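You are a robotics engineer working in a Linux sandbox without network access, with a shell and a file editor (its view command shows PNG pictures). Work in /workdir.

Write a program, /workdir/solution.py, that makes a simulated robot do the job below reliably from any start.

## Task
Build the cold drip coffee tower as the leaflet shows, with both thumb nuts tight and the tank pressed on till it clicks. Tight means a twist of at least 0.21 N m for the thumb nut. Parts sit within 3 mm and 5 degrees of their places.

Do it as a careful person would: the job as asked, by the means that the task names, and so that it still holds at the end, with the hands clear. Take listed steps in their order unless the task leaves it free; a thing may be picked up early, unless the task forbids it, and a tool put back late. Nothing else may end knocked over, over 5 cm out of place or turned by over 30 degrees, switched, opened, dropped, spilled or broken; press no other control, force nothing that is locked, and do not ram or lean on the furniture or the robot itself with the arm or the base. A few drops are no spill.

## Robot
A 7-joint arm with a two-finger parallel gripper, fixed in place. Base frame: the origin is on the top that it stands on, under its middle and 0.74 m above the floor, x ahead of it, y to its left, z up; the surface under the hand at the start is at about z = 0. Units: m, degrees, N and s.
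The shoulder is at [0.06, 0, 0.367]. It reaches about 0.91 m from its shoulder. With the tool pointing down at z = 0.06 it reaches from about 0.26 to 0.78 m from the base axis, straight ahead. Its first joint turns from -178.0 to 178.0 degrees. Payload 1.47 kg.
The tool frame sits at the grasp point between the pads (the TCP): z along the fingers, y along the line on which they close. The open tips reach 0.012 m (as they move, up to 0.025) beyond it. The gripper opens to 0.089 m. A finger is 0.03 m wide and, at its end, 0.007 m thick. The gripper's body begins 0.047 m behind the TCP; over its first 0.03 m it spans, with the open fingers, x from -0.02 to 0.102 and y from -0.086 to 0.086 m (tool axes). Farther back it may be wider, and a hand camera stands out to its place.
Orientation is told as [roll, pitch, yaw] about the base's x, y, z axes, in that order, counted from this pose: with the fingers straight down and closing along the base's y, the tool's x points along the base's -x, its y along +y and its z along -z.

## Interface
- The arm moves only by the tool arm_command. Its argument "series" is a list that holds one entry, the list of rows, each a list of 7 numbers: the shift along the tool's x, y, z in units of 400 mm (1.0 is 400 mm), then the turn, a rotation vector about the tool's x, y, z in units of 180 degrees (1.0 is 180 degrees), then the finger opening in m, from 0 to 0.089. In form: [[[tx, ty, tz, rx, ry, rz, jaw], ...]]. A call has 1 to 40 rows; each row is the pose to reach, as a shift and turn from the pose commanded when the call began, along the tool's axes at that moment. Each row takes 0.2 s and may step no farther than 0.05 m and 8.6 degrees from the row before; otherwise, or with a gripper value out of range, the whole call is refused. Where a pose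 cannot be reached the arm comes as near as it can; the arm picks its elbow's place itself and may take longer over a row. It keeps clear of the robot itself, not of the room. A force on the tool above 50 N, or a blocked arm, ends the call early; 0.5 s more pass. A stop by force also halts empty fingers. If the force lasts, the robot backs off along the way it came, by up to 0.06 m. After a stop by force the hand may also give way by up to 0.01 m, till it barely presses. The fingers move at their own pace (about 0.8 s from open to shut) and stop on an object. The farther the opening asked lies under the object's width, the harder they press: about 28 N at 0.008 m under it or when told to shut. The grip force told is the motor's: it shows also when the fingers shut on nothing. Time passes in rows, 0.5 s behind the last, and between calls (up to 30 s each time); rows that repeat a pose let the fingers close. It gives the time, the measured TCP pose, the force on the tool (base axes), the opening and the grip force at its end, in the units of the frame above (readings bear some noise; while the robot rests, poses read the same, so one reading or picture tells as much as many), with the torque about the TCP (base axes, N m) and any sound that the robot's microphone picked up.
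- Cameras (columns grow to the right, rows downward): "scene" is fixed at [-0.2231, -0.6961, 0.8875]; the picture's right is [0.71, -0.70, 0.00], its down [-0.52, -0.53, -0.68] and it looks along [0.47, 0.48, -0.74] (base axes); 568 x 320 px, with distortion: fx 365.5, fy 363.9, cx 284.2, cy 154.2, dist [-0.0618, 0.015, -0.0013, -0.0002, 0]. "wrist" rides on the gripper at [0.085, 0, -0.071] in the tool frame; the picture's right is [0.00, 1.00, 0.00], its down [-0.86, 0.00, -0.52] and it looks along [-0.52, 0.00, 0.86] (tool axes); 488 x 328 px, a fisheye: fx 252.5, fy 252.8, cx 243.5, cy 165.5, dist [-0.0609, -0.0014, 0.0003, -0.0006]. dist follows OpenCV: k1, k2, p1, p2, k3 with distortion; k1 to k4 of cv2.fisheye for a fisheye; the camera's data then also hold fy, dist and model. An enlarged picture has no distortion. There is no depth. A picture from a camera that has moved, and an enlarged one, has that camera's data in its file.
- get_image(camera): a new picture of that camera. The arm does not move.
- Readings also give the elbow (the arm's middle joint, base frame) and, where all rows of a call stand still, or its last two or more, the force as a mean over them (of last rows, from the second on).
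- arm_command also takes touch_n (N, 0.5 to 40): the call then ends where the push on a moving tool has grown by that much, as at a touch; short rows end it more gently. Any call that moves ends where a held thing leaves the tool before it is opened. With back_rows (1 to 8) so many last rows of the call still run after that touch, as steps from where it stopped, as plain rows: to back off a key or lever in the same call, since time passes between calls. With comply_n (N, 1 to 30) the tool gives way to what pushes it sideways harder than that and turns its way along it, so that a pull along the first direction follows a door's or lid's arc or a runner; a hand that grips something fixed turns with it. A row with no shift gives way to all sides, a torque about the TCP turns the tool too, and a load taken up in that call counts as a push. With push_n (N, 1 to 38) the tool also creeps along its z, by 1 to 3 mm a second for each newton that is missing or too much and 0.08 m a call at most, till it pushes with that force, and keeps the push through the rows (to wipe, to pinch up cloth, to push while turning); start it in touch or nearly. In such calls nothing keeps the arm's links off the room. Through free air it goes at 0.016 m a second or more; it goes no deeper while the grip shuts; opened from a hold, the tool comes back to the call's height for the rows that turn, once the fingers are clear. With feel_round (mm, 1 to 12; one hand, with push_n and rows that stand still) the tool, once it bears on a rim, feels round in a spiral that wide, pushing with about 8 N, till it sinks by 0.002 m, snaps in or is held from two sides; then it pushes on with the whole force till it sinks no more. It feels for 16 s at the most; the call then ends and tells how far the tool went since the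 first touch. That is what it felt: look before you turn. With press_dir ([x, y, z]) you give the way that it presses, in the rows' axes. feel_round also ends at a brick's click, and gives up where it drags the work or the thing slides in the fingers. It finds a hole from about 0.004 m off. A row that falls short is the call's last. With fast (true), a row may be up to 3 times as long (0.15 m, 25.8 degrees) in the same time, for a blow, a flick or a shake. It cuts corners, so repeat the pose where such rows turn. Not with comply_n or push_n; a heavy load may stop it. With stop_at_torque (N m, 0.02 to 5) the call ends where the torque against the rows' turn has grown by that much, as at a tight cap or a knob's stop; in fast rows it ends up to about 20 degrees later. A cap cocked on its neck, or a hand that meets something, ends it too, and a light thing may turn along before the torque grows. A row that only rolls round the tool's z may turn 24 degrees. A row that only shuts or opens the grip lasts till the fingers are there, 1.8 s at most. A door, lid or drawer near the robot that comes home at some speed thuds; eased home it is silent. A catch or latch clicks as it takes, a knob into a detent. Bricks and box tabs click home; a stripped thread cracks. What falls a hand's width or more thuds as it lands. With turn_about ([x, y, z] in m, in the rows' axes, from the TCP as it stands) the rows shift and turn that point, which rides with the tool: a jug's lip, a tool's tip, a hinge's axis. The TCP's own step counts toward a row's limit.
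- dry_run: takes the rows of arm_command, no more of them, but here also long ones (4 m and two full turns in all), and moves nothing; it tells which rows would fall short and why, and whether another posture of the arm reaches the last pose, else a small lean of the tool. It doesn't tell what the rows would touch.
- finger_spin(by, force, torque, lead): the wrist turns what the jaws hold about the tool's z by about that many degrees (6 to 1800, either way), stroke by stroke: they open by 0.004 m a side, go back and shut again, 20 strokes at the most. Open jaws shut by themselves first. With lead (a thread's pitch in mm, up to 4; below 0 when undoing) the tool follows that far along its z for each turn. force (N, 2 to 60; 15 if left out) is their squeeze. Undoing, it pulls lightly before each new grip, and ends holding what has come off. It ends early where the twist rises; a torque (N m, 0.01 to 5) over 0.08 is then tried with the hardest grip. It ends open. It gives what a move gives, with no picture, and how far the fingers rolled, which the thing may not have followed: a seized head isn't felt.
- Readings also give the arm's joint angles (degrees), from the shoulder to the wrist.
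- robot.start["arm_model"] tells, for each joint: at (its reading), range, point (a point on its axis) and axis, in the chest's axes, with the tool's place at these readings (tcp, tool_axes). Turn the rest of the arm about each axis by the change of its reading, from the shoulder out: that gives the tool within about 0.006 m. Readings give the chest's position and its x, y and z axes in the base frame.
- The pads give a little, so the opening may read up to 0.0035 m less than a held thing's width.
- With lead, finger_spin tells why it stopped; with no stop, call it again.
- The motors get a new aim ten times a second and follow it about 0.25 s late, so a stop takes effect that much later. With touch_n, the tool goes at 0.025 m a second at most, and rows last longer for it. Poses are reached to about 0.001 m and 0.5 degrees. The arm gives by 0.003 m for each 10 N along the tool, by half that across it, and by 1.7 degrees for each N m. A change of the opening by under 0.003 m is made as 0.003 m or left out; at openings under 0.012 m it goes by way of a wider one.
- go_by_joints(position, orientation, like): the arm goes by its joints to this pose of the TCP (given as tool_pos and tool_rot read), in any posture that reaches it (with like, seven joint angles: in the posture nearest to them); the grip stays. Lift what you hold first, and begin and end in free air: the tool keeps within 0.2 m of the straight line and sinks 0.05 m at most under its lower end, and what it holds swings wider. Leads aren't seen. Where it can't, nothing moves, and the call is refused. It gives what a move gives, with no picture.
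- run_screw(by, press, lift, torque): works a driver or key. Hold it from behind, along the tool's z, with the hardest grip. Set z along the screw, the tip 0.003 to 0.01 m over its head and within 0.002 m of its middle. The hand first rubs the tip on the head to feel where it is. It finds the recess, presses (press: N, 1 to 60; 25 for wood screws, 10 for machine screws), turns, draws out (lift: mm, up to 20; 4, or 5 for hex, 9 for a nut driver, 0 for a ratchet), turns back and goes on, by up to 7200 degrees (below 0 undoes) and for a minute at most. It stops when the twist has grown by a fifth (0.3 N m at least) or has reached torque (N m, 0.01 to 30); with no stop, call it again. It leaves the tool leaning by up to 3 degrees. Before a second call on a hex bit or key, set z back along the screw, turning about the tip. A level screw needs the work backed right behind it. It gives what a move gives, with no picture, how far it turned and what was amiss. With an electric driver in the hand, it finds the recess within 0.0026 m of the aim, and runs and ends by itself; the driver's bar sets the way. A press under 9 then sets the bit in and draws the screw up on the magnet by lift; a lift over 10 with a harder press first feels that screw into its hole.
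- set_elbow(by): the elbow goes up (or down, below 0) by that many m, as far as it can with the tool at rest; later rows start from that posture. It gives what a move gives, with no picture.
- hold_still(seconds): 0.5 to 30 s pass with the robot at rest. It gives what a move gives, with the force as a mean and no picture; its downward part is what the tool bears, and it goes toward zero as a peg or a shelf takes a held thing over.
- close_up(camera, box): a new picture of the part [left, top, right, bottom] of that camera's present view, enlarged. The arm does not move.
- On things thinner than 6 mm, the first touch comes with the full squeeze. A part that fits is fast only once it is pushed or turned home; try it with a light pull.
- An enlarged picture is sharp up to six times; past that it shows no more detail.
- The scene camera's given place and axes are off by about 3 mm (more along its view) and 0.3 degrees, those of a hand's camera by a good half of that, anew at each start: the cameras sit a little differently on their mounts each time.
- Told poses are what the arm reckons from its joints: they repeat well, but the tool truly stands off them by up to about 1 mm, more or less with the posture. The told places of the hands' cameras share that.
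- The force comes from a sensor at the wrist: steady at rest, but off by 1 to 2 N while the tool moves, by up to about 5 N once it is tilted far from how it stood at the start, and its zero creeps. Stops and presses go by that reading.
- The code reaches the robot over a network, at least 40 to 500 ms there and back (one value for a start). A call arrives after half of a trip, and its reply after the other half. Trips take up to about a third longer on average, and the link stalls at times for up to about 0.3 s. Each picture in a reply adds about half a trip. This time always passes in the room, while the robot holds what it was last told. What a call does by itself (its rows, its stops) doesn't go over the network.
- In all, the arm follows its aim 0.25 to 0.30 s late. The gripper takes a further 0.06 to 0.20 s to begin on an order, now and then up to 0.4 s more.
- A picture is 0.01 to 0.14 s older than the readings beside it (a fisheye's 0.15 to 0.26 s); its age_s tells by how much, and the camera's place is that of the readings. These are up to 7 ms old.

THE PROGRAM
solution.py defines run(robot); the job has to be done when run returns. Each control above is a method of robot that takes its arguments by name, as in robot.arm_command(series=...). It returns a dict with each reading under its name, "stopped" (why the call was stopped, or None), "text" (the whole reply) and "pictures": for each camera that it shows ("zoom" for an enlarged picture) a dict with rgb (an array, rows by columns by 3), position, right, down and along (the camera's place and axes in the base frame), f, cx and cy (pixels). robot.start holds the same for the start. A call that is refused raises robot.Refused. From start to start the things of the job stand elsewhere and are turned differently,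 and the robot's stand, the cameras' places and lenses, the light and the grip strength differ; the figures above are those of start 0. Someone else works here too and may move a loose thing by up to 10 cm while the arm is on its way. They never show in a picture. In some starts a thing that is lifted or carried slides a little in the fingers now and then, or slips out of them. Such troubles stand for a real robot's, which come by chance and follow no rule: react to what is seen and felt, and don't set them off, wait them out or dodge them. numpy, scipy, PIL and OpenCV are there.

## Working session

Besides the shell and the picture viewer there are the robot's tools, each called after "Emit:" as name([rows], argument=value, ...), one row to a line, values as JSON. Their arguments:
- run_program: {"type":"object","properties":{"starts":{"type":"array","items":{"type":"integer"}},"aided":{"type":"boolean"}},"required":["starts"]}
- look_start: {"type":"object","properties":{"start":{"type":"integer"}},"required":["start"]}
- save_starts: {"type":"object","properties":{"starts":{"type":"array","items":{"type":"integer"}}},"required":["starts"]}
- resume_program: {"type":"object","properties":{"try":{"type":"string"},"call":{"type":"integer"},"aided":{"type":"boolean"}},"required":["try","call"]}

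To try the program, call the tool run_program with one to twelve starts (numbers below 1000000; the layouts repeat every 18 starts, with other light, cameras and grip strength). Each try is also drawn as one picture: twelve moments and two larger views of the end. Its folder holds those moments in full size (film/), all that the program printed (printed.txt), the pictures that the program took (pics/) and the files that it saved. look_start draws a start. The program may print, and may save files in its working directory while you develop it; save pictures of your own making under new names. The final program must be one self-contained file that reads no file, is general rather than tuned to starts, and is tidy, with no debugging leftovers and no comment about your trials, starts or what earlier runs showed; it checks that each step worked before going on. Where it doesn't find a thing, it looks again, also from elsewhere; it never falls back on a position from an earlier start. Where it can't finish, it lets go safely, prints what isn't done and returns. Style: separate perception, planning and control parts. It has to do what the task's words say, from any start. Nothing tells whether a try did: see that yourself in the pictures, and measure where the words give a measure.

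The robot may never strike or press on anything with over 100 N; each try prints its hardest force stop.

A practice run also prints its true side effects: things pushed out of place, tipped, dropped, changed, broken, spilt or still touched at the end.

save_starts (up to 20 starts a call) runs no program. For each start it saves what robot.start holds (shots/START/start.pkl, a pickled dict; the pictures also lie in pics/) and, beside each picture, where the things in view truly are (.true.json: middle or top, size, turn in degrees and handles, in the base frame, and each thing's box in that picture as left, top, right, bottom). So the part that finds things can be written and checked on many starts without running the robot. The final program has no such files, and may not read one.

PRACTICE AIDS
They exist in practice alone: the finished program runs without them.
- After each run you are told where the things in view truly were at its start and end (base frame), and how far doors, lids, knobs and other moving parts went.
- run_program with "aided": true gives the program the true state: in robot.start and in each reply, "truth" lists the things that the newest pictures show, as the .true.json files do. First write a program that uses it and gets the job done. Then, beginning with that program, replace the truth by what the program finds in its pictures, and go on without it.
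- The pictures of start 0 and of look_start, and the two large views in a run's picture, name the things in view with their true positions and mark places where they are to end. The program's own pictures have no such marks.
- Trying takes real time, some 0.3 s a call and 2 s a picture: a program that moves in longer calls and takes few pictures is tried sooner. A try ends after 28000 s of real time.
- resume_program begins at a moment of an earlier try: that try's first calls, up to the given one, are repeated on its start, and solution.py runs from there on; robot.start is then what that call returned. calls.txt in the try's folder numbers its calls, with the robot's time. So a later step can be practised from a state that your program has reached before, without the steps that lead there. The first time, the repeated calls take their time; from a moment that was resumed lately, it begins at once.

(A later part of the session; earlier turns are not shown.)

```bash
cd /workdir && cat src/00_head.py src/10_robot.py
```

```text
"""Builds the cold drip coffee tower with a 7-joint arm and a wrist camera.

The file has five parts: geometry, the parts' models, perception, planning and control.
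The job itself, in the leaflet's order, stands at the end. Units are m, N and degrees.
"""
from dataclasses import dataclass, field
from functools import cached_property, lru_cache
import heapq
import itertools

import cv2
import numpy as np
from scipy import ndimage
from scipy.optimize import least_squares
from scipy.spatial import ConvexHull
from scipy.spatial.transform import Rotation


class Trouble(Exception):
    """A step did not work out; the message says how."""


# ======================================================================================
# Geometry: poses are 4 x 4 matrices
# ======================================================================================

X, Y, Z = np.eye(3)
TOOL_DOWN = np.diag([-1.0, 1.0, -1.0])


def unit(v):
    return v / np.maximum(np.linalg.norm(v, axis=-1, keepdims=True), 1e-12)


def turn(axis, degrees):
    return Rotation.from_rotvec(np.asarray(axis, float) * degrees, degrees=True).as_matrix()


def pose(position=(0, 0, 0), axes=np.eye(3)):
    T = np.eye(4)
    T[:3, :3], T[:3, 3] = axes, position
    return T


def inverse(T):
    return pose(-T[:3, :3].T @ T[:3, 3], T[:3, :3].T)


def apply(T, points):
    return np.asarray(points) @ T[:3, :3].T + T[:3, 3]


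def shifted(T, by):
    return pose(T[:3, 3] + by, T[:3, :3])


def heading(degrees):
    return np.array([np.cos(np.radians(degrees)), np.sin(np.radians(degrees)), 0.0])


def bearing(v):
    return np.degrees(np.arctan2(v[1], v[0]))


def wrap(degrees, period=360.0):
    return (degrees + period / 2) % period - period / 2


def angle_between(a, b):
    return np.degrees(np.arccos(np.clip(unit(a) @ unit(b), -1, 1)))


def turn_between(a, b):
    """The smallest rotation that takes direction a to direction b."""
    axis = np.cross(a, b)
    return turn(unit(axis) if np.linalg.norm(axis) > 1e-9 else X, angle_between(a, b))


def tool_axes(yaw, pitch=0.0, roll=0.0):
    """The tool's axes; a positive pitch raises the camera's side of the hand."""
    return turn(Z, yaw) @ turn(Y, pitch) @ turn(X, roll) @ TOOL_DOWN


def between(A, B, share):
    spin = Rotation.from_matrix(A[:3, :3].T @ B[:3, :3]).as_rotvec()
    return pose(A[:3, 3] + share * (B[:3, 3] - A[:3, 3]),
                A[:3, :3] @ Rotation.from_rotvec(share * spin).as_matrix())


def gap(A, B):
    """Distance and angle between two poses."""
    spin = Rotation.from_matrix(A[:3, :3].T @ B[:3, :3]).magnitude()
    return np.linalg.norm(A[:3, 3] - B[:3, 3]), np.degrees(spin)


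@dataclass
class Solid:
    """A box (three half sizes) or a cylinder along z (radius and half length)."""
    at: np.ndarray
    half: tuple
    material: str = None

    @property
    def top(self):
        up = np.abs(self.at[2, :3])
        return self.at[2, 3] + (up if len(self.half) == 3 else np.array([np.hypot(*up[:2]), up[2]])) @ self.half

    def distance(self, points):
        p = (points - self.at[:3, 3]) @ self.at[:3, :3]
        if len(self.half) == 2:
            p = np.stack([np.hypot(p[..., 0], p[..., 1]), p[..., 2]], -1)
        d = np.abs(p) - self.half
        return np.linalg.norm(np.maximum(d, 0), axis=-1) + np.minimum(d.max(-1), 0)

    def skin(self, step):
        """Points on the surface, about step apart."""
        def spread(half):
            return np.linspace(-half, half, int(np.ceil(2 * half / step)) + 1)
        if len(self.half) == 2:
            radius, half = self.half
            around = np.linspace(0, 2 * np.pi, max(8, int(2 * np.pi * radius / step)), endpoint=False)
            rings = [(radius, z) for z in spread(half)] + [(radius / 2, -half), (radius / 2, half)]
            points = np.array([(r * np.cos(a), r * np.sin(a), z) for r, z in rings for a in around])
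        else:
            points = np.array(list(itertools.product(*map(spread, self.half))))
            points = points[(np.abs(points) >= np.array(self.half) - 1e-9).any(1)]
        return apply(self.at, points)

    def moved(self, T):
        return Solid(T @ self.at, self.half, self.material)

    def grown(self, sideways, endways):
        by = np.r_[np.full(len(self.half) - 1, sideways), endways]
        return Solid(self.at, tuple(np.maximum(self.half + by, 1e-4)), self.material)

    def entry(self, eye, points):
        """Where the rays from eye through the points enter, in shares of the way to each; inf if they miss."""
        start = (eye - self.at[:3, 3]) @ self.at[:3, :3]
        ways = (points - eye) @ self.at[:3, :3] + 1e-12
        flat = slice(2 if len(self.half) == 2 else 0, 3)
        half = np.array(self.half[-1:] if len(self.half) == 2 else self.half)
        ends = (np.stack([-half, half])[:, None] - start[flat]) / ways[:, flat]
        near, far = ends.min(0).max(1), ends.max(0).min(1)
        if len(self.half) == 2:
            a, b = (ways[:, :2] ** 2).sum(1), ways[:, :2] @ start[:2]
            spread = b * b - a * (start[:2] @ start[:2] - self.half[0] ** 2)
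            root = np.sqrt(np.maximum(spread, 0))
            near, far = np.maximum(near, (-b - root) / a), np.minimum(far, np.where(spread > 0, (root - b) / a, -1))
        return np.where((near < far) & (far > 0), near, np.inf)

    def edges(self, eye, step):
        """The edges seen from eye: points, their tangents, and whether each lies on the outline."""
        eye = (eye - self.at[:3, 3]) @ self.at[:3, :3]
        found = []

        def straight(middle, axis, half, outline):
            count = max(1, int(2 * half / step))
            points = middle + np.outer((np.arange(count) + 0.5) * 2 / count - 1, axis) * half
            found.append((points, np.tile(axis, (count, 1)), np.full(count, outline)))

        if len(self.half) == 2:
            radius, half = self.half
            out = np.array([heading(a) for a in np.linspace(0, 360, max(16, int(6.3 * radius / step)), False)])
            for end in (-1, 1) if half else (np.sign(eye[2]),):
                face, side = end * eye[2] > half, out @ eye > radius
                seen = face | side
                found.append(((out * radius + Z * end * half)[seen], np.cross(Z, out[seen]), (face != side)[seen]))
            if np.hypot(*eye[:2]) > 1.05 * radius and half:
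                aside = np.degrees(np.arccos(radius / np.hypot(*eye[:2])))
                for side in (-1, 1):
                    straight(heading(bearing(eye) + side * aside) * radius, Z, half, True)
        else:
            for k, signs in itertools.product(range(3), itertools.product((-1, 1), repeat=2)):
                side = np.insert(signs, k, 0)
                facing = (side * eye > self.half).sum()
                if facing:
                    straight(side * self.half, np.eye(3)[k], self.half[k], facing == 1)
        points, tangents, outline = map(np.concatenate, zip(*found or [(np.zeros((0, 3)),) * 2 + (np.zeros(0, bool),)]))
        return apply(self.at, points), tangents @ self.at[:3, :3].T, outline


def box(x, y, z, material=None):
    low, high = np.sort(np.array([x, y, z], float), axis=1).T
    return Solid(pose((low + high) / 2), tuple((high - low) / 2), material)


def cylinder(radius, z, x=0.0, y=0.0, material=None):
    return Solid(pose((x, y, (z[0] + z[1]) / 2)), (radius, abs(z[1] - z[0]) / 2), material)


def bar(start, end, half_width, half_thickness):
    """A box from start to end; its width lies as near to the x axis as it can."""
    start, end = np.array(start, float), np.array(end, float)
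    along = unit(end - start)
    across = unit(X - along * along[0])
    return Solid(pose((start + end) / 2, np.column_stack([across, np.cross(along, across), along])),
                 (half_width, half_thickness, np.linalg.norm(end - start) / 2))


# ======================================================================================
# Models: the robot
# ======================================================================================

OPEN = 0.089
SHOULDER = np.array([0.06, 0.0, 0.367])
CAMERA = pose((0.085, 0.0, -0.071), np.column_stack([Y, (-0.8566, 0, -0.5159), (-0.5159, 0, 0.8566)]))
CAMERA_TILT = 31.06
STAND = [box((-0.135, 0.135), (-0.135, 0.215), (0.068, 0.1)), cylinder(0.125, (0.0, 0.07)),
         cylinder(0.064, (0.1, 0.3), 0.06)]
POLE = [cylinder(0.032, (0.1, 1.0), -0.095, 0.175), box((-0.15, 0.02), (0.1, 0.25), (0.78, 1.0))]


def finger_reach(opening):
    """How far the finger tips stand beyond the TCP; they advance as the hand shuts."""
    return np.sqrt(0.0547 ** 2 - (0.035 - (OPEN - opening) / 2) ** 2) - 0.030


def finger_solids(opening):
    tip, face = finger_reach(opening), opening / 2
    knuckle = np.interp(opening, (0, 0.021, 0.056, OPEN), (0.054, 0.062, 0.075, 0.087))
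    rise = np.interp(opening, (0, 0.021, 0.056, OPEN), (-0.040, -0.045, -0.055, -0.069))
    solids = []
    for side in (-1, 1):
        joint = (0, side * (face + 0.011), tip - 0.046)
        elbow = (0, side * (knuckle - 0.006), rise)
        solids += [box((-0.0155, 0.0155), (side * face, side * (face + 0.007)), (tip - 0.040, tip)),
                   box((-0.009, 0.009), (side * face, side * (face + 0.0135)), (tip - 0.040, tip - 0.009)),
                   bar(joint, (0, side * 0.02, -0.064), 0.013, 0.006),
                   bar(joint, elbow, 0.007, 0.008), bar(elbow, (0, side * 0.04, -0.085), 0.007, 0.007)]
    return solids


def palm_solids():
    return [box((-0.023, 0.031), (-0.051, 0.051), (-0.075, -0.047)),
            box((-0.031, 0.035), (-0.051, 0.051), (-0.112, -0.075)),
            box((-0.037, 0.037), (-0.048, 0.048), (-0.152, -0.112)),
            box((-0.057, -0.03), (-0.016, 0.016), (-0.121, -0.082)),
            Solid(pose((0.095, 0, -0.084), turn(Y, -CAMERA_TILT)), (0.0125, 0.013, 0.0125)),
            Solid(pose((0.06, 0, -0.106), turn(Y, -CAMERA_TILT)), (0.031, 0.005, 0.005)),
            box((-0.011, 0.011), (-0.053, -0.03), (-0.176, -0.154)), cylinder(0.041, (-0.24, -0.15))]


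@lru_cache(maxsize=None)
def finger_points(opening):
    return np.vstack([s.skin(0.005) for s in finger_solids(opening)])


@lru_cache(maxsize=None)
def palm_points():
    return np.vstack([s.skin(0.008) for s in palm_solids()])


def hand_points(opening):
    """Points on the hand's surface, in the tool's frame."""
    return np.vstack([finger_points(round(opening, 3)), palm_points()])


class Kinematics:
    """The arm's joints and links, from the model that the robot tells."""

    # Balls round the links: the joint that carries them, their place in the straight arm, their radius.
    BALLS = [(1, (0.06, 0.105, 0.367), 0.07), (1, (0.06, 0.1, 0.45), 0.065), (1, (0.06, 0.04, 0.51), 0.06),
             (1, (0.06, 0.0, 0.56), 0.056), (2, (0.085, 0.0, 0.62), 0.056), (2, (0.112, -0.015, 0.66), 0.06),
             (3, (0.112, -0.095, 0.66), 0.062), (3, (0.075, -0.09, 0.71), 0.055), (3, (0.04, -0.055, 0.755), 0.054),
             (3, (0.035, 0.0, 0.78), 0.056), (3, (0.035, 0.0, 0.825), 0.052), (4, (0.035, -0.005, 0.87), 0.052),
             (4, (0.035, -0.04, 0.91), 0.046), (4, (0.035, -0.07, 0.955), 0.042), (4, (0.035, -0.07, 1.0), 0.046),
             (5, (0.035, -0.015, 1.003), 0.048), (5, (0.035, 0.025, 1.003), 0.048), (5, (0.0, 0.0, 1.025), 0.048),
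             (5, (-0.041, 0.0, 1.005), 0.046)]

    def __init__(self, start):
        model = start["arm_model"]
        chest = pose(start["chest position"], np.array(start["chest axes"]).T)
        self.range = np.array(model["range"], float) + (4, -4)
        self.range[3:] = (38, self.range[3, 1] + 2.5), (-115, 115), (-35, self.range[5, 1]), (-160, 160)
        self.axes = unit(np.array(model["axis"]) @ chest[:3, :3].T)
        self.points = apply(chest, model["point"])
        self.tool = chest @ pose(model["tcp"], Rotation.from_matrix(np.array(model["tool_axes"]).T).as_matrix())
        _, self.axes, self.points, self.tool = self._chain(-np.array(model["at"]))

    def _chain(self, joints):
        spins = Rotation.from_rotvec(self.axes * np.radians(joints)[:, None]).as_matrix()
        links = np.tile(np.eye(4), (7, 1, 1))
        links[:, :3, :3] = spins
        links[:, :3, 3] = self.points - np.einsum("nij,nj->ni", spins, self.points)
        for k in range(1, 7):
            links[k] = links[k - 1] @ links[k]
        axes = np.einsum("nij,nj->ni", links[:, :3, :3], self.axes)
        points = np.einsum("nij,nj->ni", links[:, :3, :3], self.points) + links[:, :3, 3]
        return links, axes, points, links[6] @ self.tool

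    def forward(self, joints):
        return self._chain(np.asarray(joints, float))[3]

    def balls(self, joints):
        links = self._chain(np.asarray(joints, float))[0]
        return (np.array([apply(links[k], place) for k, place, _ in self.BALLS]),
                np.array([radius for *_, radius in self.BALLS]))

    def _rates(self, joints):
        _, axes, points, tool = self._chain(joints)
        return tool, np.vstack([np.cross(axes, tool[:3, 3] - points).T, 0.3 * axes.T])

    def solve(self, target, guess, free=np.ones(7)):
        """Joint angles near guess that reach target with the free joints; None if it is out of reach."""
        joints = np.array(guess, float)
        for _ in range(25):
            tool, J = self._rates(joints)
            spin = Rotation.from_matrix(target[:3, :3] @ tool[:3, :3].T).as_rotvec()
            error = np.r_[target[:3, 3] - tool[:3, 3], 0.3 * spin]
            if np.linalg.norm(error) < 1e-4:
                return joints
            J = J * free
            step = np.degrees(J.T @ np.linalg.solve(J @ J.T + 2e-5 * np.eye(6), error))
            joints += step * min(1, 25 / np.abs(step).max())
        return None

    def allows(self, joints):
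        return joints is not None and ((joints >= self.range[:, 0]) & (joints <= self.range[:, 1])).all()

    def postures(self, target):
        """Elbow-up joint angles for a pose: first with the arm in one plane, then with the elbow swung aside."""
        wrist = target[:3, 3] - 0.25 * target[:3, 2] - SHOULDER
        azimuth, span = bearing(wrist), np.linalg.norm(wrist)
        bend = np.interp(span, (0.2, 0.45, 0.6, 0.72), (175, 135, 100, 50))
        lean = np.interp(span, (0.2, 0.45, 0.72), (-35, 0, 55))
        spin = wrap(180 + azimuth - bearing(target[:3, 1]) + 90)
        joints = self.solve(target, (azimuth, lean, 0, bend, 0, 180 - bend - lean, spin), np.arange(7) != 2)
        queue = [] if joints is None else [(joints, np.eye(7)[2] * (1, -1)[side], 0) for side in (0, 1)]
        for count, (joints, swing, steps) in enumerate(queue):
            if count and self.allows(wrap(joints)):
                yield wrap(joints)
            idle = np.linalg.svd(self._rates(joints)[1])[2][-1]
            idle *= np.sign(idle @ swing)
            further = self.solve(target, joints + 22 * idle) if steps < 7 else None
            if further is not None:
                queue.append((further, idle, steps + 1))
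```

```bash
cd /workdir && cat src/20_parts.py
```

```text
# ======================================================================================
# Models: the parts. Each part's frame sits in the middle of its foot, with z up as built in.
# ======================================================================================

PLATE_TOP, ROD_X, ROD_TOP = 0.022, 0.07, 0.243


@dataclass(frozen=True, eq=False)
class Hold:
    """A way to hold a part: the tool's pose in the part's frame, and the part's width between the pads."""
    width: float
    tool: np.ndarray


def tip_hold(width, level, pitch=0.0):
    """The pads reach down to level; pitched, they hold near their low corner."""
    aside = 0.007 * np.clip(pitch / 20, -1, 1)
    rise = (0.0155 - abs(aside)) * abs(np.sin(np.radians(pitch)))
    axes = tool_axes(0, pitch)
    return Hold(width, pose(Z * (level + rise) - axes @ (-aside, 0, finger_reach(width)), axes))


def mid_hold(width, level, pitch):
    """The middle of the pads lies on the part's axis at level."""
    return Hold(width, pose(Z * level, tool_axes(0, pitch)))


def rim_hold(width, radius, yaw):
    """The pads hold a shelf's ring down to its underside, radius away from its middle."""
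    return Hold(width, pose(heading(yaw + 90) * radius + Z * (finger_reach(width) - 0.002), tool_axes(yaw)))


@dataclass(eq=False)
class Kind:
    """Fitting holds serve to build the part in; fetching holds only to bring it to a better place.

    Marks are rims that show in pictures but take up no room of their own."""
    name: str
    solids: list
    marks: list = ()
    fitting: list = ()
    fetching: list = ()
    round: bool = True
    reversible: bool = False
    rolls: bool = False

    @cached_property
    def height(self):
        return max(s.top for s in (*self.solids, *self.marks))

    @cached_property
    def radius(self):
        return max(np.hypot(*s.skin(0.05)[:, :2].T).max() for s in self.solids)

    @property
    def edge_step(self):
        return np.clip(self.radius / 12, 0.0015, 0.008)

    @property
    def clear(self):
        return any(s.material == "glass" for s in self.solids)

    @cached_property
    def profile(self):
        """The corners of a round part's section, about its middle."""
        return np.array([(side * s.half[0], s.at[2, 3] + end * s.half[1] - self.height / 2)
                         for s in self.solids for side in (-1, 1) for end in (-1, 1)])

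    @cached_property
    def stances(self):
        """The tilts at which it can rest on a level top; upright first."""
        tilts = [0]
        if self.round:
            hull = ConvexHull(self.profile)
            for (a, b), (out, up, offset) in zip(self.profile[hull.simplices], hull.equations):
                steady = a @ (b - a) < 0 < b @ (b - a) and np.linalg.norm(b - a) > 0.6 * -offset
                if steady and out > -0.01 and up > -0.99 and not (self.reversible and up > 0.99):
                    tilts.append(round(np.degrees(np.arctan2(abs(out), -up))))
        return tilts

    def resting(self, tilt):
        """Its pose at that tilt on a level top, with its middle over the origin."""
        if not tilt:
            return np.eye(4)
        axes = turn(Y, tilt)
        return pose(-Z * (self.profile @ axes[2, ::2]).min() - axes[:, 2] * self.height / 2, axes)


def stack(*steps):
    """Cylinders on top of each other, each given by its radius, the level of its top and its material."""
    levels = [0.0] + [step[1] for step in steps]
    return [cylinder(radius, levels[k:k + 2], material=material) for k, (radius, _, material) in enumerate(steps)]


def rims(radius, *levels, x=0.0):
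    return [cylinder(radius, (level, level), x, material="rim") for level in levels]


def upright(width, level):
    return [tip_hold(width, level, pitch) for pitch in (0, -12, 12, -22, 22)]


def leaning(width, level):
    return [tip_hold(width, level, pitch) for pitch in (-12, 12, -22, 22, -32, 32)]


def crosswise(width, level):
    return [mid_hold(width, level, pitch) for pitch in (-45, -35, 55, 65, 75)]


def shelf(name, bore, fitting):
    thick = (0, 0.01)
    solids = [box((-ROD_X, ROD_X), (-0.014, 0.014), thick, "walnut"), cylinder(0.029, thick, material="walnut")]
    return Kind(name, solids + [cylinder(0.014, thick, x, material="walnut") for x in (-ROD_X, ROD_X)],
                rims(bore, *thick) + rims(0.0046, *thick, x=-ROD_X) + rims(0.0046, *thick, x=ROD_X), fitting,
                round=False, reversible=True)


def sleeve(name, length, fitting, fetching):
    return Kind(name, stack((0.0104, length, "walnut")), rims(0.005, 0, length), fitting, fetching,
                reversible=True, rolls=True)


LEAFLET_FOOT = Kind("leaflet", [box((-0.21, 0.21), (-0.0965, 0.0965), (0, 0.002), "anything")], round=False)
LEAFLET = Kind("leaflet", [Solid(pose((0, -0.0215, 0.133), turn(X, -30)), (0.21, 0.001, 0.15))], round=False)
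LEAFLET_PROP = [box((-0.21, 0.21), (-0.0965 + 0.577 * top, 0.097), (0, top)) for top in (0.01, 0.05, 0.11, 0.17)]
PEG_BOARD = Kind("peg board", [box((-0.125, 0.125), (-0.055, 0.055), (0, 0.01), "beech")], round=False)
PEGS = [cylinder(0.004, (0.01, 0.026), x, 0.032) for x in (-0.105, -0.035, 0.035, 0.105)]
RACK = Kind("shelf rest", [box((-0.09, 0.09), (-0.07, 0.07), (0, 0.008), "wood")]
            + [box((x - 0.004, x + 0.004), (-0.06, 0.06), (0.008, 0.02)) for x in (-0.056, 0.056)], round=False)
BASE = Kind("base", [box((-0.1, 0.1), (-0.056, 0.056), (0.002, PLATE_TOP - 0.0015), "walnut")]
            + [cylinder(0.004, (PLATE_TOP, ROD_TOP - 0.0013), x) for x in (-ROD_X, ROD_X)],
            rims(0.0339, 0.0275) + rims(0.03, 0.0275) + rims(0.003, ROD_TOP, x=-ROD_X) + rims(0.003, ROD_TOP, x=ROD_X),
            round=False)
LONG_SLEEVE = sleeve("long sleeve", 0.105, [mid_hold(0.021, 0.085, -45), mid_hold(0.021, 0.085, -55)],
                     [tip_hold(0.021, 0.075)] + crosswise(0.021, 0.075))
SHORT_SLEEVE = sleeve("short sleeve", 0.075, [tip_hold(0.021, 0.052), mid_hold(0.021, 0.06, -45)],
                      leaning(0.021, 0.045) + crosswise(0.021, 0.055))
WIDE_SHELF = shelf("wide-hole shelf", 0.0205, [rim_hold(0.015, 0.0215, 0), rim_hold(0.015, -0.0215, 0)])
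SMALL_SHELF = shelf("small-hole shelf", 0.0105, [rim_hold(0.058, 0, yaw) for yaw in (0, 15, -15)])
CARAFE = Kind("carafe", stack((0.028, 0.045, "glass"), (0.0238, 0.0745, "glass")),
              rims(0.0215, 0.075) + rims(0.0254, 0.004),
              upright(0.056, 0.03), leaning(0.056, 0.03) + crosswise(0.056, 0.035))
CUP = Kind("grounds cup", stack((0.0193, 0.028, "amber"), (0.0254, 0.0395, "brass"), (0.0194, 0.066, "amber")),
           rims(0.0166, 0.066), upright(0.039, 0.041), leaning(0.039, 0.04) + crosswise(0.051, 0.035))
FILTER = Kind("stem filter", stack((0.0154, 0.003, "white"), (0.0024, 0.065, None), (0.0069, 0.075, "black")),
              rims(0.0057, 0.076), upright(0.014, 0.0645), leaning(0.014, 0.06) + crosswise(0.014, 0.069))
COLLAR = Kind("collar", stack((0.012, 0.008, "black")), rims(0.0053, 0, 0.008),
              upright(0.024, 0.0015), leaning(0.024, 0.001), reversible=True)
NUT = Kind("thumb nut", stack((0.0088, 0.005, "brass"), (0.0147, 0.015, "brass")), rims(0.005, 0, 0.015),
           [tip_hold(0.03, 0.004)], leaning(0.03, 0.003))
VALVE = Kind("drip valve", stack((0.0096, 0.02, "brass"), (0.0177, 0.031, "brass"), (0.0057, 0.039, "brass")),
             rims(0.0046, 0.04), upright(0.036, 0.0215), leaning(0.036, 0.015) + crosswise(0.036, 0.025))
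TANK = Kind("tank", stack((0.02, 0.012, "black"), (0.028, 0.08, "glass")), rims(0.0065, 0, 0.012) + rims(0.0252, 0.08),
            upright(0.056, 0.04)[:3], leaning(0.056, 0.04) + crosswise(0.056, 0.05), rolls=True)
LID = Kind("lid", stack((0.0247, 0.005, None), (0.029, 0.0097, "walnut"), (0.0089, 0.0265, "walnut")),
           rims(0.028, 0.011) + rims(0.007, 0.029), upright(0.018, 0.013), leaning(0.018, 0.0125))


@dataclass(eq=False)
class Thing:
    kind: Kind
    at: np.ndarray

    @property
    def solids(self):
        return [s.moved(self.at) for s in self.kind.solids]

    @property
    def middle(self):
        return apply(self.at, Z * self.kind.height / 2)

    @property
    def tilt(self):
        return angle_between(self.at[:3, 2], Z)

    def skin(self, step):
        return np.vstack([s.skin(step) for s in self.solids])


@dataclass
class World:
    """What is known of the room. Boards are low and may carry parts; fixtures are all else that stands there.

    Up to the level unknown, anything may stand on the table."""
    table: Solid
    unknown: float = 0.0
    fixtures: list = field(default_factory=list)
    boards: list = field(default_factory=list)
    base: Thing = None
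    loose: list = field(default_factory=list)
    built: list = field(default_factory=list)

    def limits(self):
        depth, width, half_thickness = self.table.half
        limits = [box((depth, depth + 1), (-2, 2), (0, 3)), box((-2, 2), (width, width + 1), (0, 3)),
                  box((-2, 2), (-width - 1, -width), (0, 3))]
        if self.unknown:
            limits.append(box((-depth, depth), (-width, width), (0, half_thickness + self.unknown)))
        return [limit.moved(self.table.at) for limit in limits]

    def standing(self, without=None):
        things = [t for t in [self.base] + self.loose + self.built if t is not None and t is not without]
        return self.fixtures + [s for thing in things for s in thing.solids]

    def solids(self, without=None):
        return self.limits() + self.standing(without)

    def board_solids(self):
        solids = [s for board in self.boards for s in board.solids]
        return solids + [peg.moved(board.at) for board in self.boards if board.kind is PEG_BOARD for peg in PEGS]

    def ground(self, points):
        """The level at which a part rests over each point."""
        level = np.zeros(points.shape[:-1])
        for board in self.boards:
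            over = (np.abs(apply(inverse(board.at), points)[..., :2]) < board.kind.solids[0].half[:2]).all(-1)
            level = np.where(over, board.kind.height, level)
        return level

    def move_tower(self, at):
        """Puts the base at a new pose, with all that is built on it."""
        change = at @ inverse(self.base.at)
        for thing in [self.base] + self.built:
            thing.at = change @ thing.at
```

```bash
cd /workdir && cat src/30_view.py src/32_fit.py src/40_camera.py
```

```text
# ======================================================================================
# Perception: pictures
# ======================================================================================

class View:
    """A picture with its camera. For the wrist camera, opening tells where the fingers hide the view."""

    def __init__(self, picture, opening=None):
        self.rgb = picture["rgb"]
        self.size = np.array(self.rgb.shape[1::-1])
        self.focal = np.array([picture["f"], picture.get("fy", picture["f"])])
        self.centre = np.array([picture["cx"], picture["cy"]])
        self.lens, self.bend = picture.get("model"), picture.get("dist")
        axes = np.column_stack([picture["right"], picture["down"], picture["along"]])
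        self.told = pose(picture["position"], Rotation.from_matrix(axes).as_matrix())
        self.at = self.told
        self.opening, self.tint = opening, None

    def mount(self, error):
        """Puts the camera where it truly sits; error is its pose in the frame that the robot tells."""
        self.at = self.told @ error
        return self

    @cached_property
    def levels(self):
        """Log brightness, in which shade changes differences little."""
        return np.log(self.rgb.astype(np.float32) + 6)

    @cached_property
    def materials(self):
        return materials(self, self.tint)

    @property
    def tool(self):
        return self.told @ inverse(CAMERA)

    @property
    def eye(self):
        return self.at[:3, 3]

    def project(self, points):
        p = (points - self.eye) @ self.at[:3, :3]
        if self.lens == "fisheye":
            r = np.hypot(p[..., 0], p[..., 1]) + 1e-9
            t = np.arctan2(r, p[..., 2])
            k, t2 = self.bend, np.minimum(t * t, 2.0)
            xy = p[..., :2] * (t * (1 + t2 * (k[0] + t2 * (k[1] + t2 * (k[2] + t2 * k[3])))) / r)[..., None]
        else:
            xy = p[..., :2] / np.maximum(p[..., 2:], 1e-4)
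            if self.bend is not None:
                r2 = np.minimum((xy * xy).sum(-1, keepdims=True), 4.0)
                xy = xy * (1 + r2 * (self.bend[0] + r2 * self.bend[1]))
        return self.centre + self.focal * xy

    def sample(self, image, pixels):
        """The image's values at these pixels, zero outside."""
        flat = np.clip(pixels.reshape(-1, 2), -10, 4000).astype(np.float32)
        padded = np.zeros((-(-len(flat) // 1024) * 1024, 2), np.float32)
        padded[:len(flat)] = flat
        values = cv2.remap(image, padded.reshape(-1, 1024, 2), None, cv2.INTER_LINEAR)
        return values.reshape(len(padded), -1)[:len(flat)].reshape(pixels.shape[:-1] + image.shape[2:])

    def paint(self, mask, solids, value):
        for solid in solids:
            points = solid.skin(np.clip(max(solid.half[:2]) / 3, 0.004, 0.02))
            points = points[(points - self.eye) @ self.at[:3, 2] > 0.01]
            if len(points) > 2:
                outline = cv2.convexHull(np.rint(8 * np.clip(self.project(points), -3000, 3000)).astype(np.int32))
                cv2.fillConvexPoly(mask, outline, value, shift=3)

    @cached_property
    def hand(self):
        """The hand's solids that may stand in the picture."""
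        solids = [] if self.opening is None else finger_solids(self.opening) + palm_solids()[:1]
        return [s.moved(self.tool) for s in solids]

    def inside(self, points):
        pixels = self.project(points)
        return ((pixels > 2) & (pixels < self.size - 3)).all(-1) & (unit(points - self.eye) @ self.at[:3, 2] > 0.53)

    def open_pixels(self):
        """1 where the picture shows the room, 0 where the hand or the lens's rim is."""
        mask = np.ones(self.rgb.shape[:2], np.uint8)
        if self.lens == "fisheye":
            rows, columns = np.indices(mask.shape)
            mask[np.hypot(columns - self.centre[0], rows - self.centre[1]) > 0.96 * self.focal[0]] = 0
        if self.opening is not None:
            self.paint(mask, self.hand, 0)
            rim = 2 * int(0.012 * self.focal[0]) + 1
            mask = cv2.erode(mask, np.ones((rim, rim), np.uint8))
        return mask.astype(np.float32)


def ramp(value, low, high):
    return np.clip((value - low) / (high - low), 0, 1).astype(np.float32)


def ground_grid(low, high, step, height=0.0):
    """Points of a level grid, indexed by x and then y."""
    xs, ys = np.meshgrid(np.arange(low[0], high[0], step), np.arange(low[1], high[1], step), indexing="ij")
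    return np.dstack([xs, ys, np.full_like(xs, height)]).astype(np.float32)


def find_table(views):
    """The blue table top as a box whose x axis points away from its open side."""
    grid = ground_grid((-1.3, -1.4), (1.5, 1.4), 0.01)
    blue, seen = np.zeros((2,) + grid.shape[:2])
    for view in views:
        red, green, blue_part = np.moveaxis(cv2.blur(view.rgb, (3, 3)).astype(np.float32) + 4, 2, 0)
        like_top = (blue_part > 1.22 * red) & (green > 1.08 * red) & (blue_part > 1.06 * green) & (blue_part > 60)
        pixels, free = view.project(grid), view.open_pixels()
        blue += view.sample(like_top * free, pixels)
        seen += view.sample(free, pixels)
    top = ndimage.binary_opening((blue > 0.7) & (blue > 0.3 * seen), np.ones((4, 4)))
    labels, _ = ndimage.label(ndimage.binary_closing(top, np.ones((7, 7))))
    areas = np.bincount(labels.ravel())
    top &= (labels > 0) & (areas[labels] > 200)
    if top.sum() < 1000:
        raise Trouble("the table is not in view")
    middle, sides, angle = cv2.minAreaRect(grid[top][:, :2].copy())
    ways = [(heading(angle + 90 * k), sides[k % 2] / 2, sides[1 - k % 2] / 2) for k in range(4)]
    ahead, depth, width = min(ways, key=lambda way: way[1] - way[0][:2] @ middle)
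    return Solid(pose((*middle, -0.02), turn(Z, bearing(ahead))), (depth, width, 0.02))



# ======================================================================================
# Perception: fitting a part's model to the edges in pictures
# ======================================================================================

@dataclass
class Edges:
    """Points on a thing's edges in one view. Normals lie square to the line of sight and point outward."""
    points: np.ndarray
    tangents: np.ndarray
    normals: np.ndarray
    materials: np.ndarray
    outer: np.ndarray


def visible_edges(thing, view, screens=()):
    """The edges of thing that neither it, nor the hand, nor the screening solids hide."""
    solids = thing.solids
    bodies = [s.grown(-0.0003, 0.0002) for s in solids]
    found = []
    for k, solid in enumerate(solids + [mark.moved(thing.at) for mark in thing.kind.marks]):
        points, tangents, outer = solid.edges(view.eye, thing.kind.edge_step)
        seen, outer = view.inside(points), outer & (solid.material != "rim")
        for body in bodies[:k] + bodies[k + 1:]:
            entry = body.entry(view.eye, points)
            if body.material != "glass":
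                seen &= entry > (0.994 if solid.material == "rim" else 1.0)
            if body.material == solid.material:
                outer &= np.isinf(entry)
        normals = unit(np.cross(tangents, points - view.eye))
        normals *= np.sign(((points - solid.at[:3, 3]) * normals).sum(1, keepdims=True) + 1e-12)
        found.append([column[seen] for column in (points, tangents, normals, np.full(len(points), solid.material), outer)])
    columns = [np.concatenate(column) for column in zip(*found)]
    seen = np.ones(len(columns[0]), bool)
    for screen in [s.grown(0.0008, 0.0008) for s in view.hand] + [s for s in screens if s.material != "glass"]:
        seen &= screen.entry(view.eye, columns[0]) > 1
    return Edges(*(column[seen] for column in columns))


def colour_response(view, edges, offsets):
    """Along each outline point's normal: how well the part's material ends there."""
    span = max(2, int(round(0.006 / (offsets[1] - offsets[0]))))
    wider = np.linspace(-1, 1, len(offsets) + 2 * span) * (offsets[-1] + span * (offsets[1] - offsets[0]))
    pixels = view.project(edges.points[:, None] + edges.normals[:, None] * wider[:, None])
    like, used = np.zeros(pixels.shape[:2], np.float32), np.zeros(len(pixels), bool)
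    for material in set(edges.materials[edges.outer]) & set(view.materials):
        rows = edges.outer & (edges.materials == material)
        like[rows], used[rows] = view.sample(view.materials[material], pixels[rows]), True
    step = np.r_[np.ones(span), 0, -np.ones(span)] / span
    return ndimage.correlate1d(like, step, axis=1)[:, span:-span].clip(0), used


def edge_response(view, edges, offsets):
    """Along each point's normal: how clearly an edge runs there."""
    distance = np.linalg.norm(edges.points - view.eye, axis=1).mean()
    blur = max(offsets[1] - offsets[0], distance / view.focal[0])
    across = edges.points[:, None] + edges.normals[:, None] * offsets[:, None]
    levels = sum(view.sample(view.levels, view.project(across + edges.tangents[:, None] * blur * k))
                 for k in (-1.5, -0.5, 0.5, 1.5)) / 4
    sigma = blur / (offsets[1] - offsets[0])
    slope = ndimage.gaussian_filter1d(levels, sigma, axis=1, order=1, mode="nearest") * sigma * 2.5
    strength = np.linalg.norm(slope + 0.8 * (slope - slope.mean(2, keepdims=True)), axis=2)
    crest = strength / (ndimage.maximum_filter1d(strength, 2 * int(2 * sigma + 0.5) + 1, axis=1) + 1e-6)
    return strength ** 2 / (strength ** 2 + 0.07 ** 2) * crest ** 4, np.ones(len(strength), bool)


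def climb(responses, offsets, rates, slack):
    """The small motion that brings the edges onto the best responses, and the mean response there.

    Rates tell how each point moves along its normal with each freedom; slack is how far each is likely to go."""
    reach, rows, rates = offsets[-1], np.arange(len(rates)), rates * slack
    spacing = offsets[1] - offsets[0]

    def worth(motions, blur):
        smooth = np.pad(ndimage.gaussian_filter1d(responses, blur, axis=1), ((0, 0), (1, 1)))
        columns = np.rint((motions @ rates.T + reach) / spacing).astype(int).clip(-1, len(offsets)) + 1
        return smooth[rows, columns].mean(1) * np.exp(-0.02 * (motions ** 2).sum(1))

    spread = np.minimum(1.2, 0.7 * reach / (np.abs(rates).max(0) + 1e-9))
    trials = np.random.default_rng(0).normal(size=(500, len(slack))) * spread * np.linspace(0, 1, 500)[:, None] ** 0.5
    motions = trials[np.argsort(-worth(trials, 2.5))[:5]]
    for motion in motions:
        for window in np.array([4, 3, 3, 2, 2, 1.5, 1.5, 1.2]) * spacing:
            near = responses * np.exp(-0.5 * ((offsets - (rates @ motion)[:, None]) / window) ** 2)
            peak = near.max(1)
            weights = peak ** 2 / window ** 2 / 4
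            wanted = near ** 2 @ offsets / ((near ** 2).sum(1) + 1e-12)
            motion[:] = np.linalg.solve(rates.T * weights @ rates + np.eye(len(slack)), rates.T @ (weights * wanted))
    scores = worth(motions, 0.8)
    return motions[scores.argmax()] * slack, scores.max()


def nudged(T, frame, motion):
    """T after a small motion (shift, then rotation vector) along and about the axes of frame."""
    return frame @ pose(motion[:3], Rotation.from_rotvec(motion[3:]).as_matrix()) @ inverse(frame) @ T


def edge_rates(edges, frame):
    arms = np.cross(edges.points - frame[:3, 3], edges.normals)
    return np.hstack([edges.normals @ frame[:3, :3], arms @ frame[:3, :3]])


def fit(thing, views, slack, reaches, respond=edge_response, screens=(), frame=None):
    """The thing moved to where it matches the views best, and how well it matches (0 to 1).

    Slack (three in m, three in degrees) counts along the axes of frame: by default the base's, at the thing."""
    slack = np.array(slack) * (1, 1, 1, *np.radians([1, 1, 1])) + 1e-7
    score = 0.0
    for reach in reaches:
        offsets, about = np.linspace(-reach, reach, 41), pose(thing.middle) if frame is None else frame
        responses, rates = [], []
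        for view in views:
            edges = visible_edges(thing, view, screens)
            if len(edges.points) > 5:
                response, used = respond(view, edges, offsets)
                responses.append(response[used])
                rates.append(edge_rates(edges, about)[used])
        if sum(map(len, rates)) < 12:
            return thing, 0.0
        motion, score = climb(np.vstack(responses), offsets, np.vstack(rates), slack)
        thing = Thing(thing.kind, nudged(thing.at, about, motion))
    return thing, score


def calibrate(base, looks):
    """The wrist camera's mounting error and the base's pose, from looks (lists of views) from several sides."""
    error, likely = np.eye(4), np.r_[[0.0017] * 3, [0.003] * 3, 0.01, 0.01, 0.0007, 0.001, 0.001, 0.05]
    total = np.zeros(12)
    for reaches, slack in (((0.007, 0.003), 0.003), ((0.002, 0.001), 0.001), ((0.001,), 0.0005)):
        rates, wanted = [], []
        for views in looks:
            views = [view.mount(error) for view in views]
            seen, score = fit(base, views, (slack,) * 3 + (150 * slack,) * 3, reaches)
            for view in views:
                edges = visible_edges(base, view)
                weights = score / (0.0003 + 0.001 * np.linalg.norm(edges.points - view.eye, axis=1))
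                rates.append(np.hstack([-edge_rates(edges, view.at), edge_rates(edges, base.at)]) * weights[:, None])
                moved = apply(seen.at @ inverse(base.at), edges.points) - edges.points
                wanted.append((moved * edges.normals).sum(1) * weights)
        rates, wanted = np.vstack(rates), np.concatenate(wanted)
        step = least_squares(lambda p: np.r_[rates @ p - wanted, (total + p) / likely], np.zeros(12),
                             loss="soft_l1", x_scale=likely).x
        total += step
        error, base = nudged(error, error, step[:6]), Thing(base.kind, nudged(base.at, base.at, step[6:]))
    return error, base


def evidence(thing, views, screens=()):
    """How well the views show the edges of thing (0 to 1), and the mean length of these edges."""
    found = [(view, visible_edges(thing, view, screens)) for view in views]
    responses = [edge_response(view, edges, np.linspace(-0.002, 0.002, 41))[0][:, 16:25].max(1)
                 for view, edges in found if len(edges.points) > 5]
    if not responses:
        return 0.0, 0.0
    return np.concatenate(responses).mean(), sum(map(len, responses)) * thing.kind.edge_step / len(views)


class Camera:
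    """Takes pictures with the wrist camera, and knows how it truly sits on the hand."""

    def __init__(self, robot, arm):
        self.robot, self.arm = robot, arm
        self.lens = View(robot.start["pictures"]["wrist"])
        self.error, self.tint = np.eye(4), None

    def _view(self, picture):
        view = View(picture, self.arm.opening).mount(self.error)
        view.tint = self.tint
        return view

    def whole(self):
        self.arm.rest()
        return self._view(self.robot.get_image(camera="wrist")["pictures"]["wrist"])

    def sees(self, points):
        """Which of the points lie in the present view."""
        self.lens.at = self.arm.at @ CAMERA @ self.error
        return self.lens.inside(points)

    def zoom(self, points, margin):
        """An enlarged picture of the points, with a margin round them; None if too few of them are in view."""
        self.arm.rest()
        points = np.atleast_2d(points)
        seen = self.sees(points)
        if seen.mean() < 0.25:
            return None
        pixels = self.lens.project(points[seen])
        rim = margin * self.lens.focal[0] / np.linalg.norm(points[seen] - self.lens.eye, axis=1).min()
        middle, half = (pixels.min(0) + pixels.max(0)) / 2, np.maximum(np.ptp(pixels, axis=0) / 2 + rim, 40)
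        corners = np.clip([middle - half, middle + half], 0, self.lens.size)
        return self._view(self.robot.close_up(camera="wrist", box=corners.ravel().tolist())["pictures"]["zoom"])
```

```bash
cd /workdir && cat src/35_detect.py src/70_arm.py
```

```text
# ======================================================================================
# Perception: finding things by their colours
# ======================================================================================

def table_tint(views):
    """The table top's log red/green and green/blue ratios; other colours are told against them."""
    ratios = np.concatenate([-np.diff(view.levels, axis=2)[view.rgb[..., 2] > 70][::7] for view in views])
    return np.median(ratios[(ratios[:, 0] < -0.07) & (ratios[:, 1] < -0.07)], axis=0)


def materials(view, tint):
    """For each material, how much each pixel looks like it (0 to 1)."""
    levels = cv2.GaussianBlur(view.levels, (0, 0), np.clip(view.focal[0] / 800, 0.6, 1.5))
    red, yellow = np.moveaxis(-np.diff(levels, axis=2) - tint, 2, 0)
    off, green = np.hypot(red, yellow), yellow - red
    bare = levels[..., 1][(off < 0.05) & (view.rgb[..., 2] > 40)]
    light = levels[..., 1] - (max(4.7, np.percentile(bare, 60)) if bare.size > 2000 else 4.8)
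    grey, lit = ramp(red, 0.38, 0.26) * ramp(yellow, 0.42, 0.3), ramp(light, -0.7, -0.4)
    brass = ramp(green, 0.28, 0.42) * ramp(yellow, 0.3, 0.5) * ramp(light, -1.9, -1.4)
    sheen = cv2.GaussianBlur(np.clip(green - 0.4 * red, -0.08, 0.08), (0, 0), np.clip(view.focal[0] / 300, 0.8, 4))
    return {"anything": np.maximum(ramp(off, 0.07, 0.13), ramp(light, -1.3, -1.7)),
            "glass": ramp(sheen, 0.01, 0.036) * ramp(red, 0.2, 0.13) * lit,
            "white": ramp(red, 0.06, 0.11) * ramp(yellow, 0.03, 0.08) * grey * lit,
            "black": grey * ramp(light, -0.4, -0.7) * np.maximum(ramp(red, 0.01, 0.06), ramp(light, -0.9, -1.3)),
            "wood": ramp(red, 0.22, 0.35),
            "walnut": ramp(red, 0.2, 0.36) * ramp(light, -0.2, -0.5) * np.maximum(ramp(green, 0.06, -0.04), ramp(light, -1.5, -1.9)),
            "beech": ramp(red, 0.22, 0.33) * ramp(green, -0.02, 0.08) * ramp(light, -1.5, -1.1) * (1 - brass),
            "brass": brass,
            "amber": ramp(red, 0.08, 0.16) * ramp(yellow, 0.08, 0.16) * ramp(light, -1.7, -1.3)}


LAYERS, CELL = (0.003, 0.013, 0.025, 0.04, 0.055, 0.07, 0.1), 0.003


@lru_cache(maxsize=None)
def templates(kind, tilt):
    """For each turn of a part at that tilt: its pose, and kernels that weigh a material inside against outside."""
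    found = []
    period = 360 if kind.round and not kind.reversible else 180
    for yaw in [0] if kind.round and tilt % 180 == 0 else range(0, period, 20 if kind.round else 10):
        thing = Thing(kind, pose(axes=turn(Z, yaw)) @ kind.resting(tilt))
        solids = [s.grown(0, 0.003) for s in thing.solids if s.material]
        half = CELL * (4.5 + np.abs(thing.skin(0.05)[:, :2]).max() // CELL)
        grid = ground_grid((-half, -half), (half, half), CELL) + (CELL / 2, CELL / 2, 0)
        kernels = {}
        for level, material in itertools.product(LAYERS, sorted({s.material for s in solids})):
            inside = np.min([s.distance(grid + Z * level) for s in solids if s.material == material], axis=0) < 0
            outside = np.abs(ndimage.distance_transform_edt(~inside) - 2.4) < 1.05
            if inside.sum() > 4:
                kernels[material, level] = np.float32(inside / inside.sum() - 0.7 * outside / outside.sum())
        found.append((thing.at, kernels))
    return found


def convincing(kind):
    """The share of its edges that a part shows at least, where it truly is."""
    return 0.47 if kind.clear else 0.65


class Finder:
    """Finds things within radius of a point on the table, from pictures of the wrist camera."""

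    def __init__(self, world, views, around, radius, ruled_out=()):
        self.views = views
        corners = world.table.skin(2.0)
        self.grid = ground_grid(np.maximum(around - radius - 0.1, corners.min(0)),
                                np.minimum(around + radius + 0.1, corners.max(0)), CELL).astype(float)
        self.region = np.linalg.norm((self.grid - around)[..., :2], axis=2) < radius
        self.region &= world.table.grown(-0.01, 1).distance(self.grid) < 0
        for spot in ruled_out:
            self.region &= np.linalg.norm((self.grid - spot)[..., :2], axis=2) > 0.02
        self.grid[..., 2] = world.ground(self.grid)
        self.layers, self.screens, self.masks = {}, [], [view.open_pixels() for view in views]
        self._hide(STAND + world.standing())

    def _hide(self, solids):
        self.screens += solids
        for view, mask in zip(self.views, self.masks):
            view.paint(mask, solids, 0)

    def _layer(self, material, level):
        """How much the views, taken together, show that material at that level over the ground."""
        if level not in self.layers:
            points, total = self.grid + Z * level, 0
            for view, mask in zip(self.views, self.masks):
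                weights = 1 / ((points - view.eye) ** 2).sum(-1).astype(np.float32) ** 2
                pixels = view.project(points).astype(np.float32)
                images = [image * mask for image in view.materials.values()] + [mask]
                total += np.array([cv2.remap(image, pixels, None, cv2.INTER_LINEAR) for image in images]) * weights
            self.layers[level] = dict(zip(self.views[0].materials, total[:-1] / (total[-1] + 0.5)))
        return self.layers[level][material]

    def _unclaimed(self, thing):
        return min(s.distance(thing.middle) for s in self.screens) > 0.006

    def _seeds(self, kind, tilt, count):
        """The most likely poses of a part of that kind at that tilt, roughly."""
        turns = templates(kind, tilt)
        scores = np.array([np.mean([cv2.filter2D(self._layer(*key), -1, kernel, borderType=cv2.BORDER_CONSTANT)
                                    for key, kernel in kernels.items()], axis=0) for _, kernels in turns])
        best = scores.max(0) * self.region
        cells = np.argwhere((best == ndimage.maximum_filter(best, 9)) & (best > 0.08))
        seeds = (Thing(kind, shifted(turns[scores[:, i, j].argmax()][0], self.grid[i, j]))
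                 for i, j in sorted(cells, key=lambda cell: -best[tuple(cell)]))
        return list(itertools.islice(filter(self._unclaimed, seeds), count))

    def views_of(self, thing, count=4):
        """The nearest views that show thing."""
        points = thing.skin(0.03)
        shown = [view for view, mask in zip(self.views, self.masks)
                 if (view.inside(points) * view.sample(mask, view.project(points))).mean() > 0.3]
        return sorted(shown, key=lambda view: np.linalg.norm(view.eye - thing.middle))[:count]

    def _candidates(self, kind, tilts, count):
        """Seeds moved to where their colours end at their outlines, each with how well they do."""
        slack = (0.005, 0.005, 0.0003, 0.1, 0.1, 8)
        found = [fit(seed, self.views_of(seed), slack, (0.012, 0.005), colour_response, self.screens)
                 for tilt in tilts for seed in self._seeds(kind, tilt, count)]
        return [(thing, score) for thing, score in found if score > 0.2]

    def _gain(self, thing):
        """The area in square cm that the thing would explain, less the area that speaks against it."""
        solids, gains = [s for s in thing.solids if s.material], []
        for view in self.views_of(thing):
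            cover = np.zeros(view.rgb.shape[:2], np.float32)
            view.paint(cover, solids, 1)
            like = np.max([view.materials[s.material] for s in solids], axis=0)
            pixel = 100 * np.linalg.norm(view.eye - thing.middle) / view.focal[0]
            gains.append(((like - 0.4) * cover * self.masks[self.views.index(view)]).sum() * pixel ** 2)
        return np.mean(gains) if gains else 0.0

    def _choose(self, kinds, pool, worth):
        """Takes the worthiest things from the pool, one for each of the kinds at most."""
        kinds, chosen = list(kinds), []
        while True:
            pool = [entry for entry in pool if entry[0].kind in kinds and self._unclaimed(entry[0])]
            worths = [worth(*entry) for entry in pool]
            if max(worths, default=0) <= 0:
                return chosen
            chosen.append(pool.pop(int(np.argmax(worths)))[0])
            kinds.remove(chosen[-1].kind)
            self._hide(chosen[-1].solids)

    def guess(self, kinds, toppled=False):
        """Where things of these kinds seem to be, by their colours.

        Unless they may have toppled, only parts that roll are looked for on their sides."""
        pool = []
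        for kind in dict.fromkeys(kinds):
            tilts = kind.stances if toppled else [0, 90] if kind.rolls else [0]
            pool += self._candidates(kind, tilts, 3 + 2 * kinds.count(kind))
        return self._choose(kinds, pool, lambda thing, score: self._gain(thing) * score ** 2
                            * (1.3 if thing.tilt < 5 else 1) - 0.03)

    def _propped(self, thing):
        """Poses that look much like that of thing, but lean on something."""
        sight = thing.middle - self.views[0].eye
        for tilt, yaw in itertools.product((18, 45), range(0, 360, 45)):
            seed = Thing(thing.kind, pose(axes=turn(Z, yaw)) @ thing.kind.resting(tilt))
            middle = thing.middle + sight * (seed.middle[2] - thing.middle[2]) / sight[2]
            yield Thing(thing.kind, shifted(seed.at, middle - seed.middle))

    def identify(self, kinds):
        """The things of these kinds whose edges the views, being enlarged pictures, bear out."""
        def refined(thing, slack):
            thing = fit(thing, self.views, slack, (0.004, 0.0015), screens=self.screens)[0]
            return thing, evidence(thing, self.views, self.screens)[0]

        def worth(thing, _):
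            share, length = evidence(thing, self.views, self.screens)
            return (share - 0.4) * length * (1.1 if thing.tilt < 5 else 1) - 0.035 if share > convincing(thing.kind) else 0

        pool = []
        for kind in dict.fromkeys(kinds):
            matches = self._candidates(kind, kind.stances, 2)
            pool += [refined(thing, (0.002, 0.002, 0.0005, 0.3, 0.3, 3)) for thing, score in matches if score > 0.28]
            likeliest, score = max(matches, key=lambda match: match[1], default=(None, 0))
            if score > 0.6 and kind.round and kind.height < 0.03 and not any(share > 0.88 for _, share in pool):
                pool += [refined(seed, (0.003, 0.003, 0.001, 8, 8, 8)) for seed in self._propped(likeliest)]
        return self._choose(kinds, pool, worth)

# ======================================================================================
# Control: the arm
# ======================================================================================

class Arm:
    """Moves the tool in the base frame and keeps the newest readings."""

    def __init__(self, robot):
        self.robot = robot
        self.jaw = OPEN
        self._read(robot.start, None)

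    def _read(self, reply, aim):
        self.reply, self.stopped = reply, reply["stopped"]
        self.at = pose(reply["tool_pos"], tool_axes(*reply["tool_rot"][::-1]))
        self.joints = np.array(reply["joint angles"])
        self.opening = reply["opening"]
        self.force = np.array(reply["contact_force"])
        self.aim = self.at if aim is None or self.stopped else aim
        return reply

    def _row(self, target):
        step = inverse(self.aim) @ target
        spin = Rotation.from_matrix(step[:3, :3]).as_rotvec(degrees=True)
        return [float(v) for v in (*step[:3, 3] / 0.4, *spin / 180, self.jaw)]

    def rows_to(self, target, step=0.04, rest=0):
        length, angle = gap(self.aim, target)
        count = int(np.clip(np.ceil(max(length / step, angle / 7)), 1, 40 - rest))
        return [[self._row(between(self.aim, target, min(1, (k + 1) / count))) for k in range(count + rest)]]

    def line(self, target, step=0.04, rest=0, **how):
        """Goes straight to target and tells why it stopped short, if it did."""
        reply = self.robot.arm_command(series=self.rows_to(target, step, rest), **how)
        self._read(reply, None if "push_n" in how or "comply_n" in how else target)
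        return self.stopped

    def by_joints(self, target, joints):
        rpy = Rotation.from_matrix(target[:3, :3] @ TOOL_DOWN).as_euler("xyz", degrees=True)
        self._read(self.robot.go_by_joints(position=target[:3, 3].tolist(), orientation=rpy.tolist(),
                                           like=joints.tolist()), target)
        return self.stopped

    def travel(self, planner, goal, points):
        """Goes by joints to the posture goal; points are the hand and its load, in the tool's frame."""
        for stop in planner.route(self.joints, goal, points):
            start = self.joints
            count = int(np.ceil(np.abs((stop - start) * (1, 1.2, 1, 1, 0.7, 0.7, 0.3)).max() / 65))
            for k in range(count):
                joints = start + (stop - start) * (k + 1) / count
                if self.by_joints(planner.kinematics.forward(joints), joints):
                    raise Trouble(f"the arm was stopped on its way: {self.stopped}")

    def rest(self, seconds=0.5):
        self._read(self.robot.hold_still(seconds=seconds), self.aim)

    def set_jaw(self, opening):
        self.jaw = float(np.clip(opening, 0, OPEN))
        self.line(self.aim)
```

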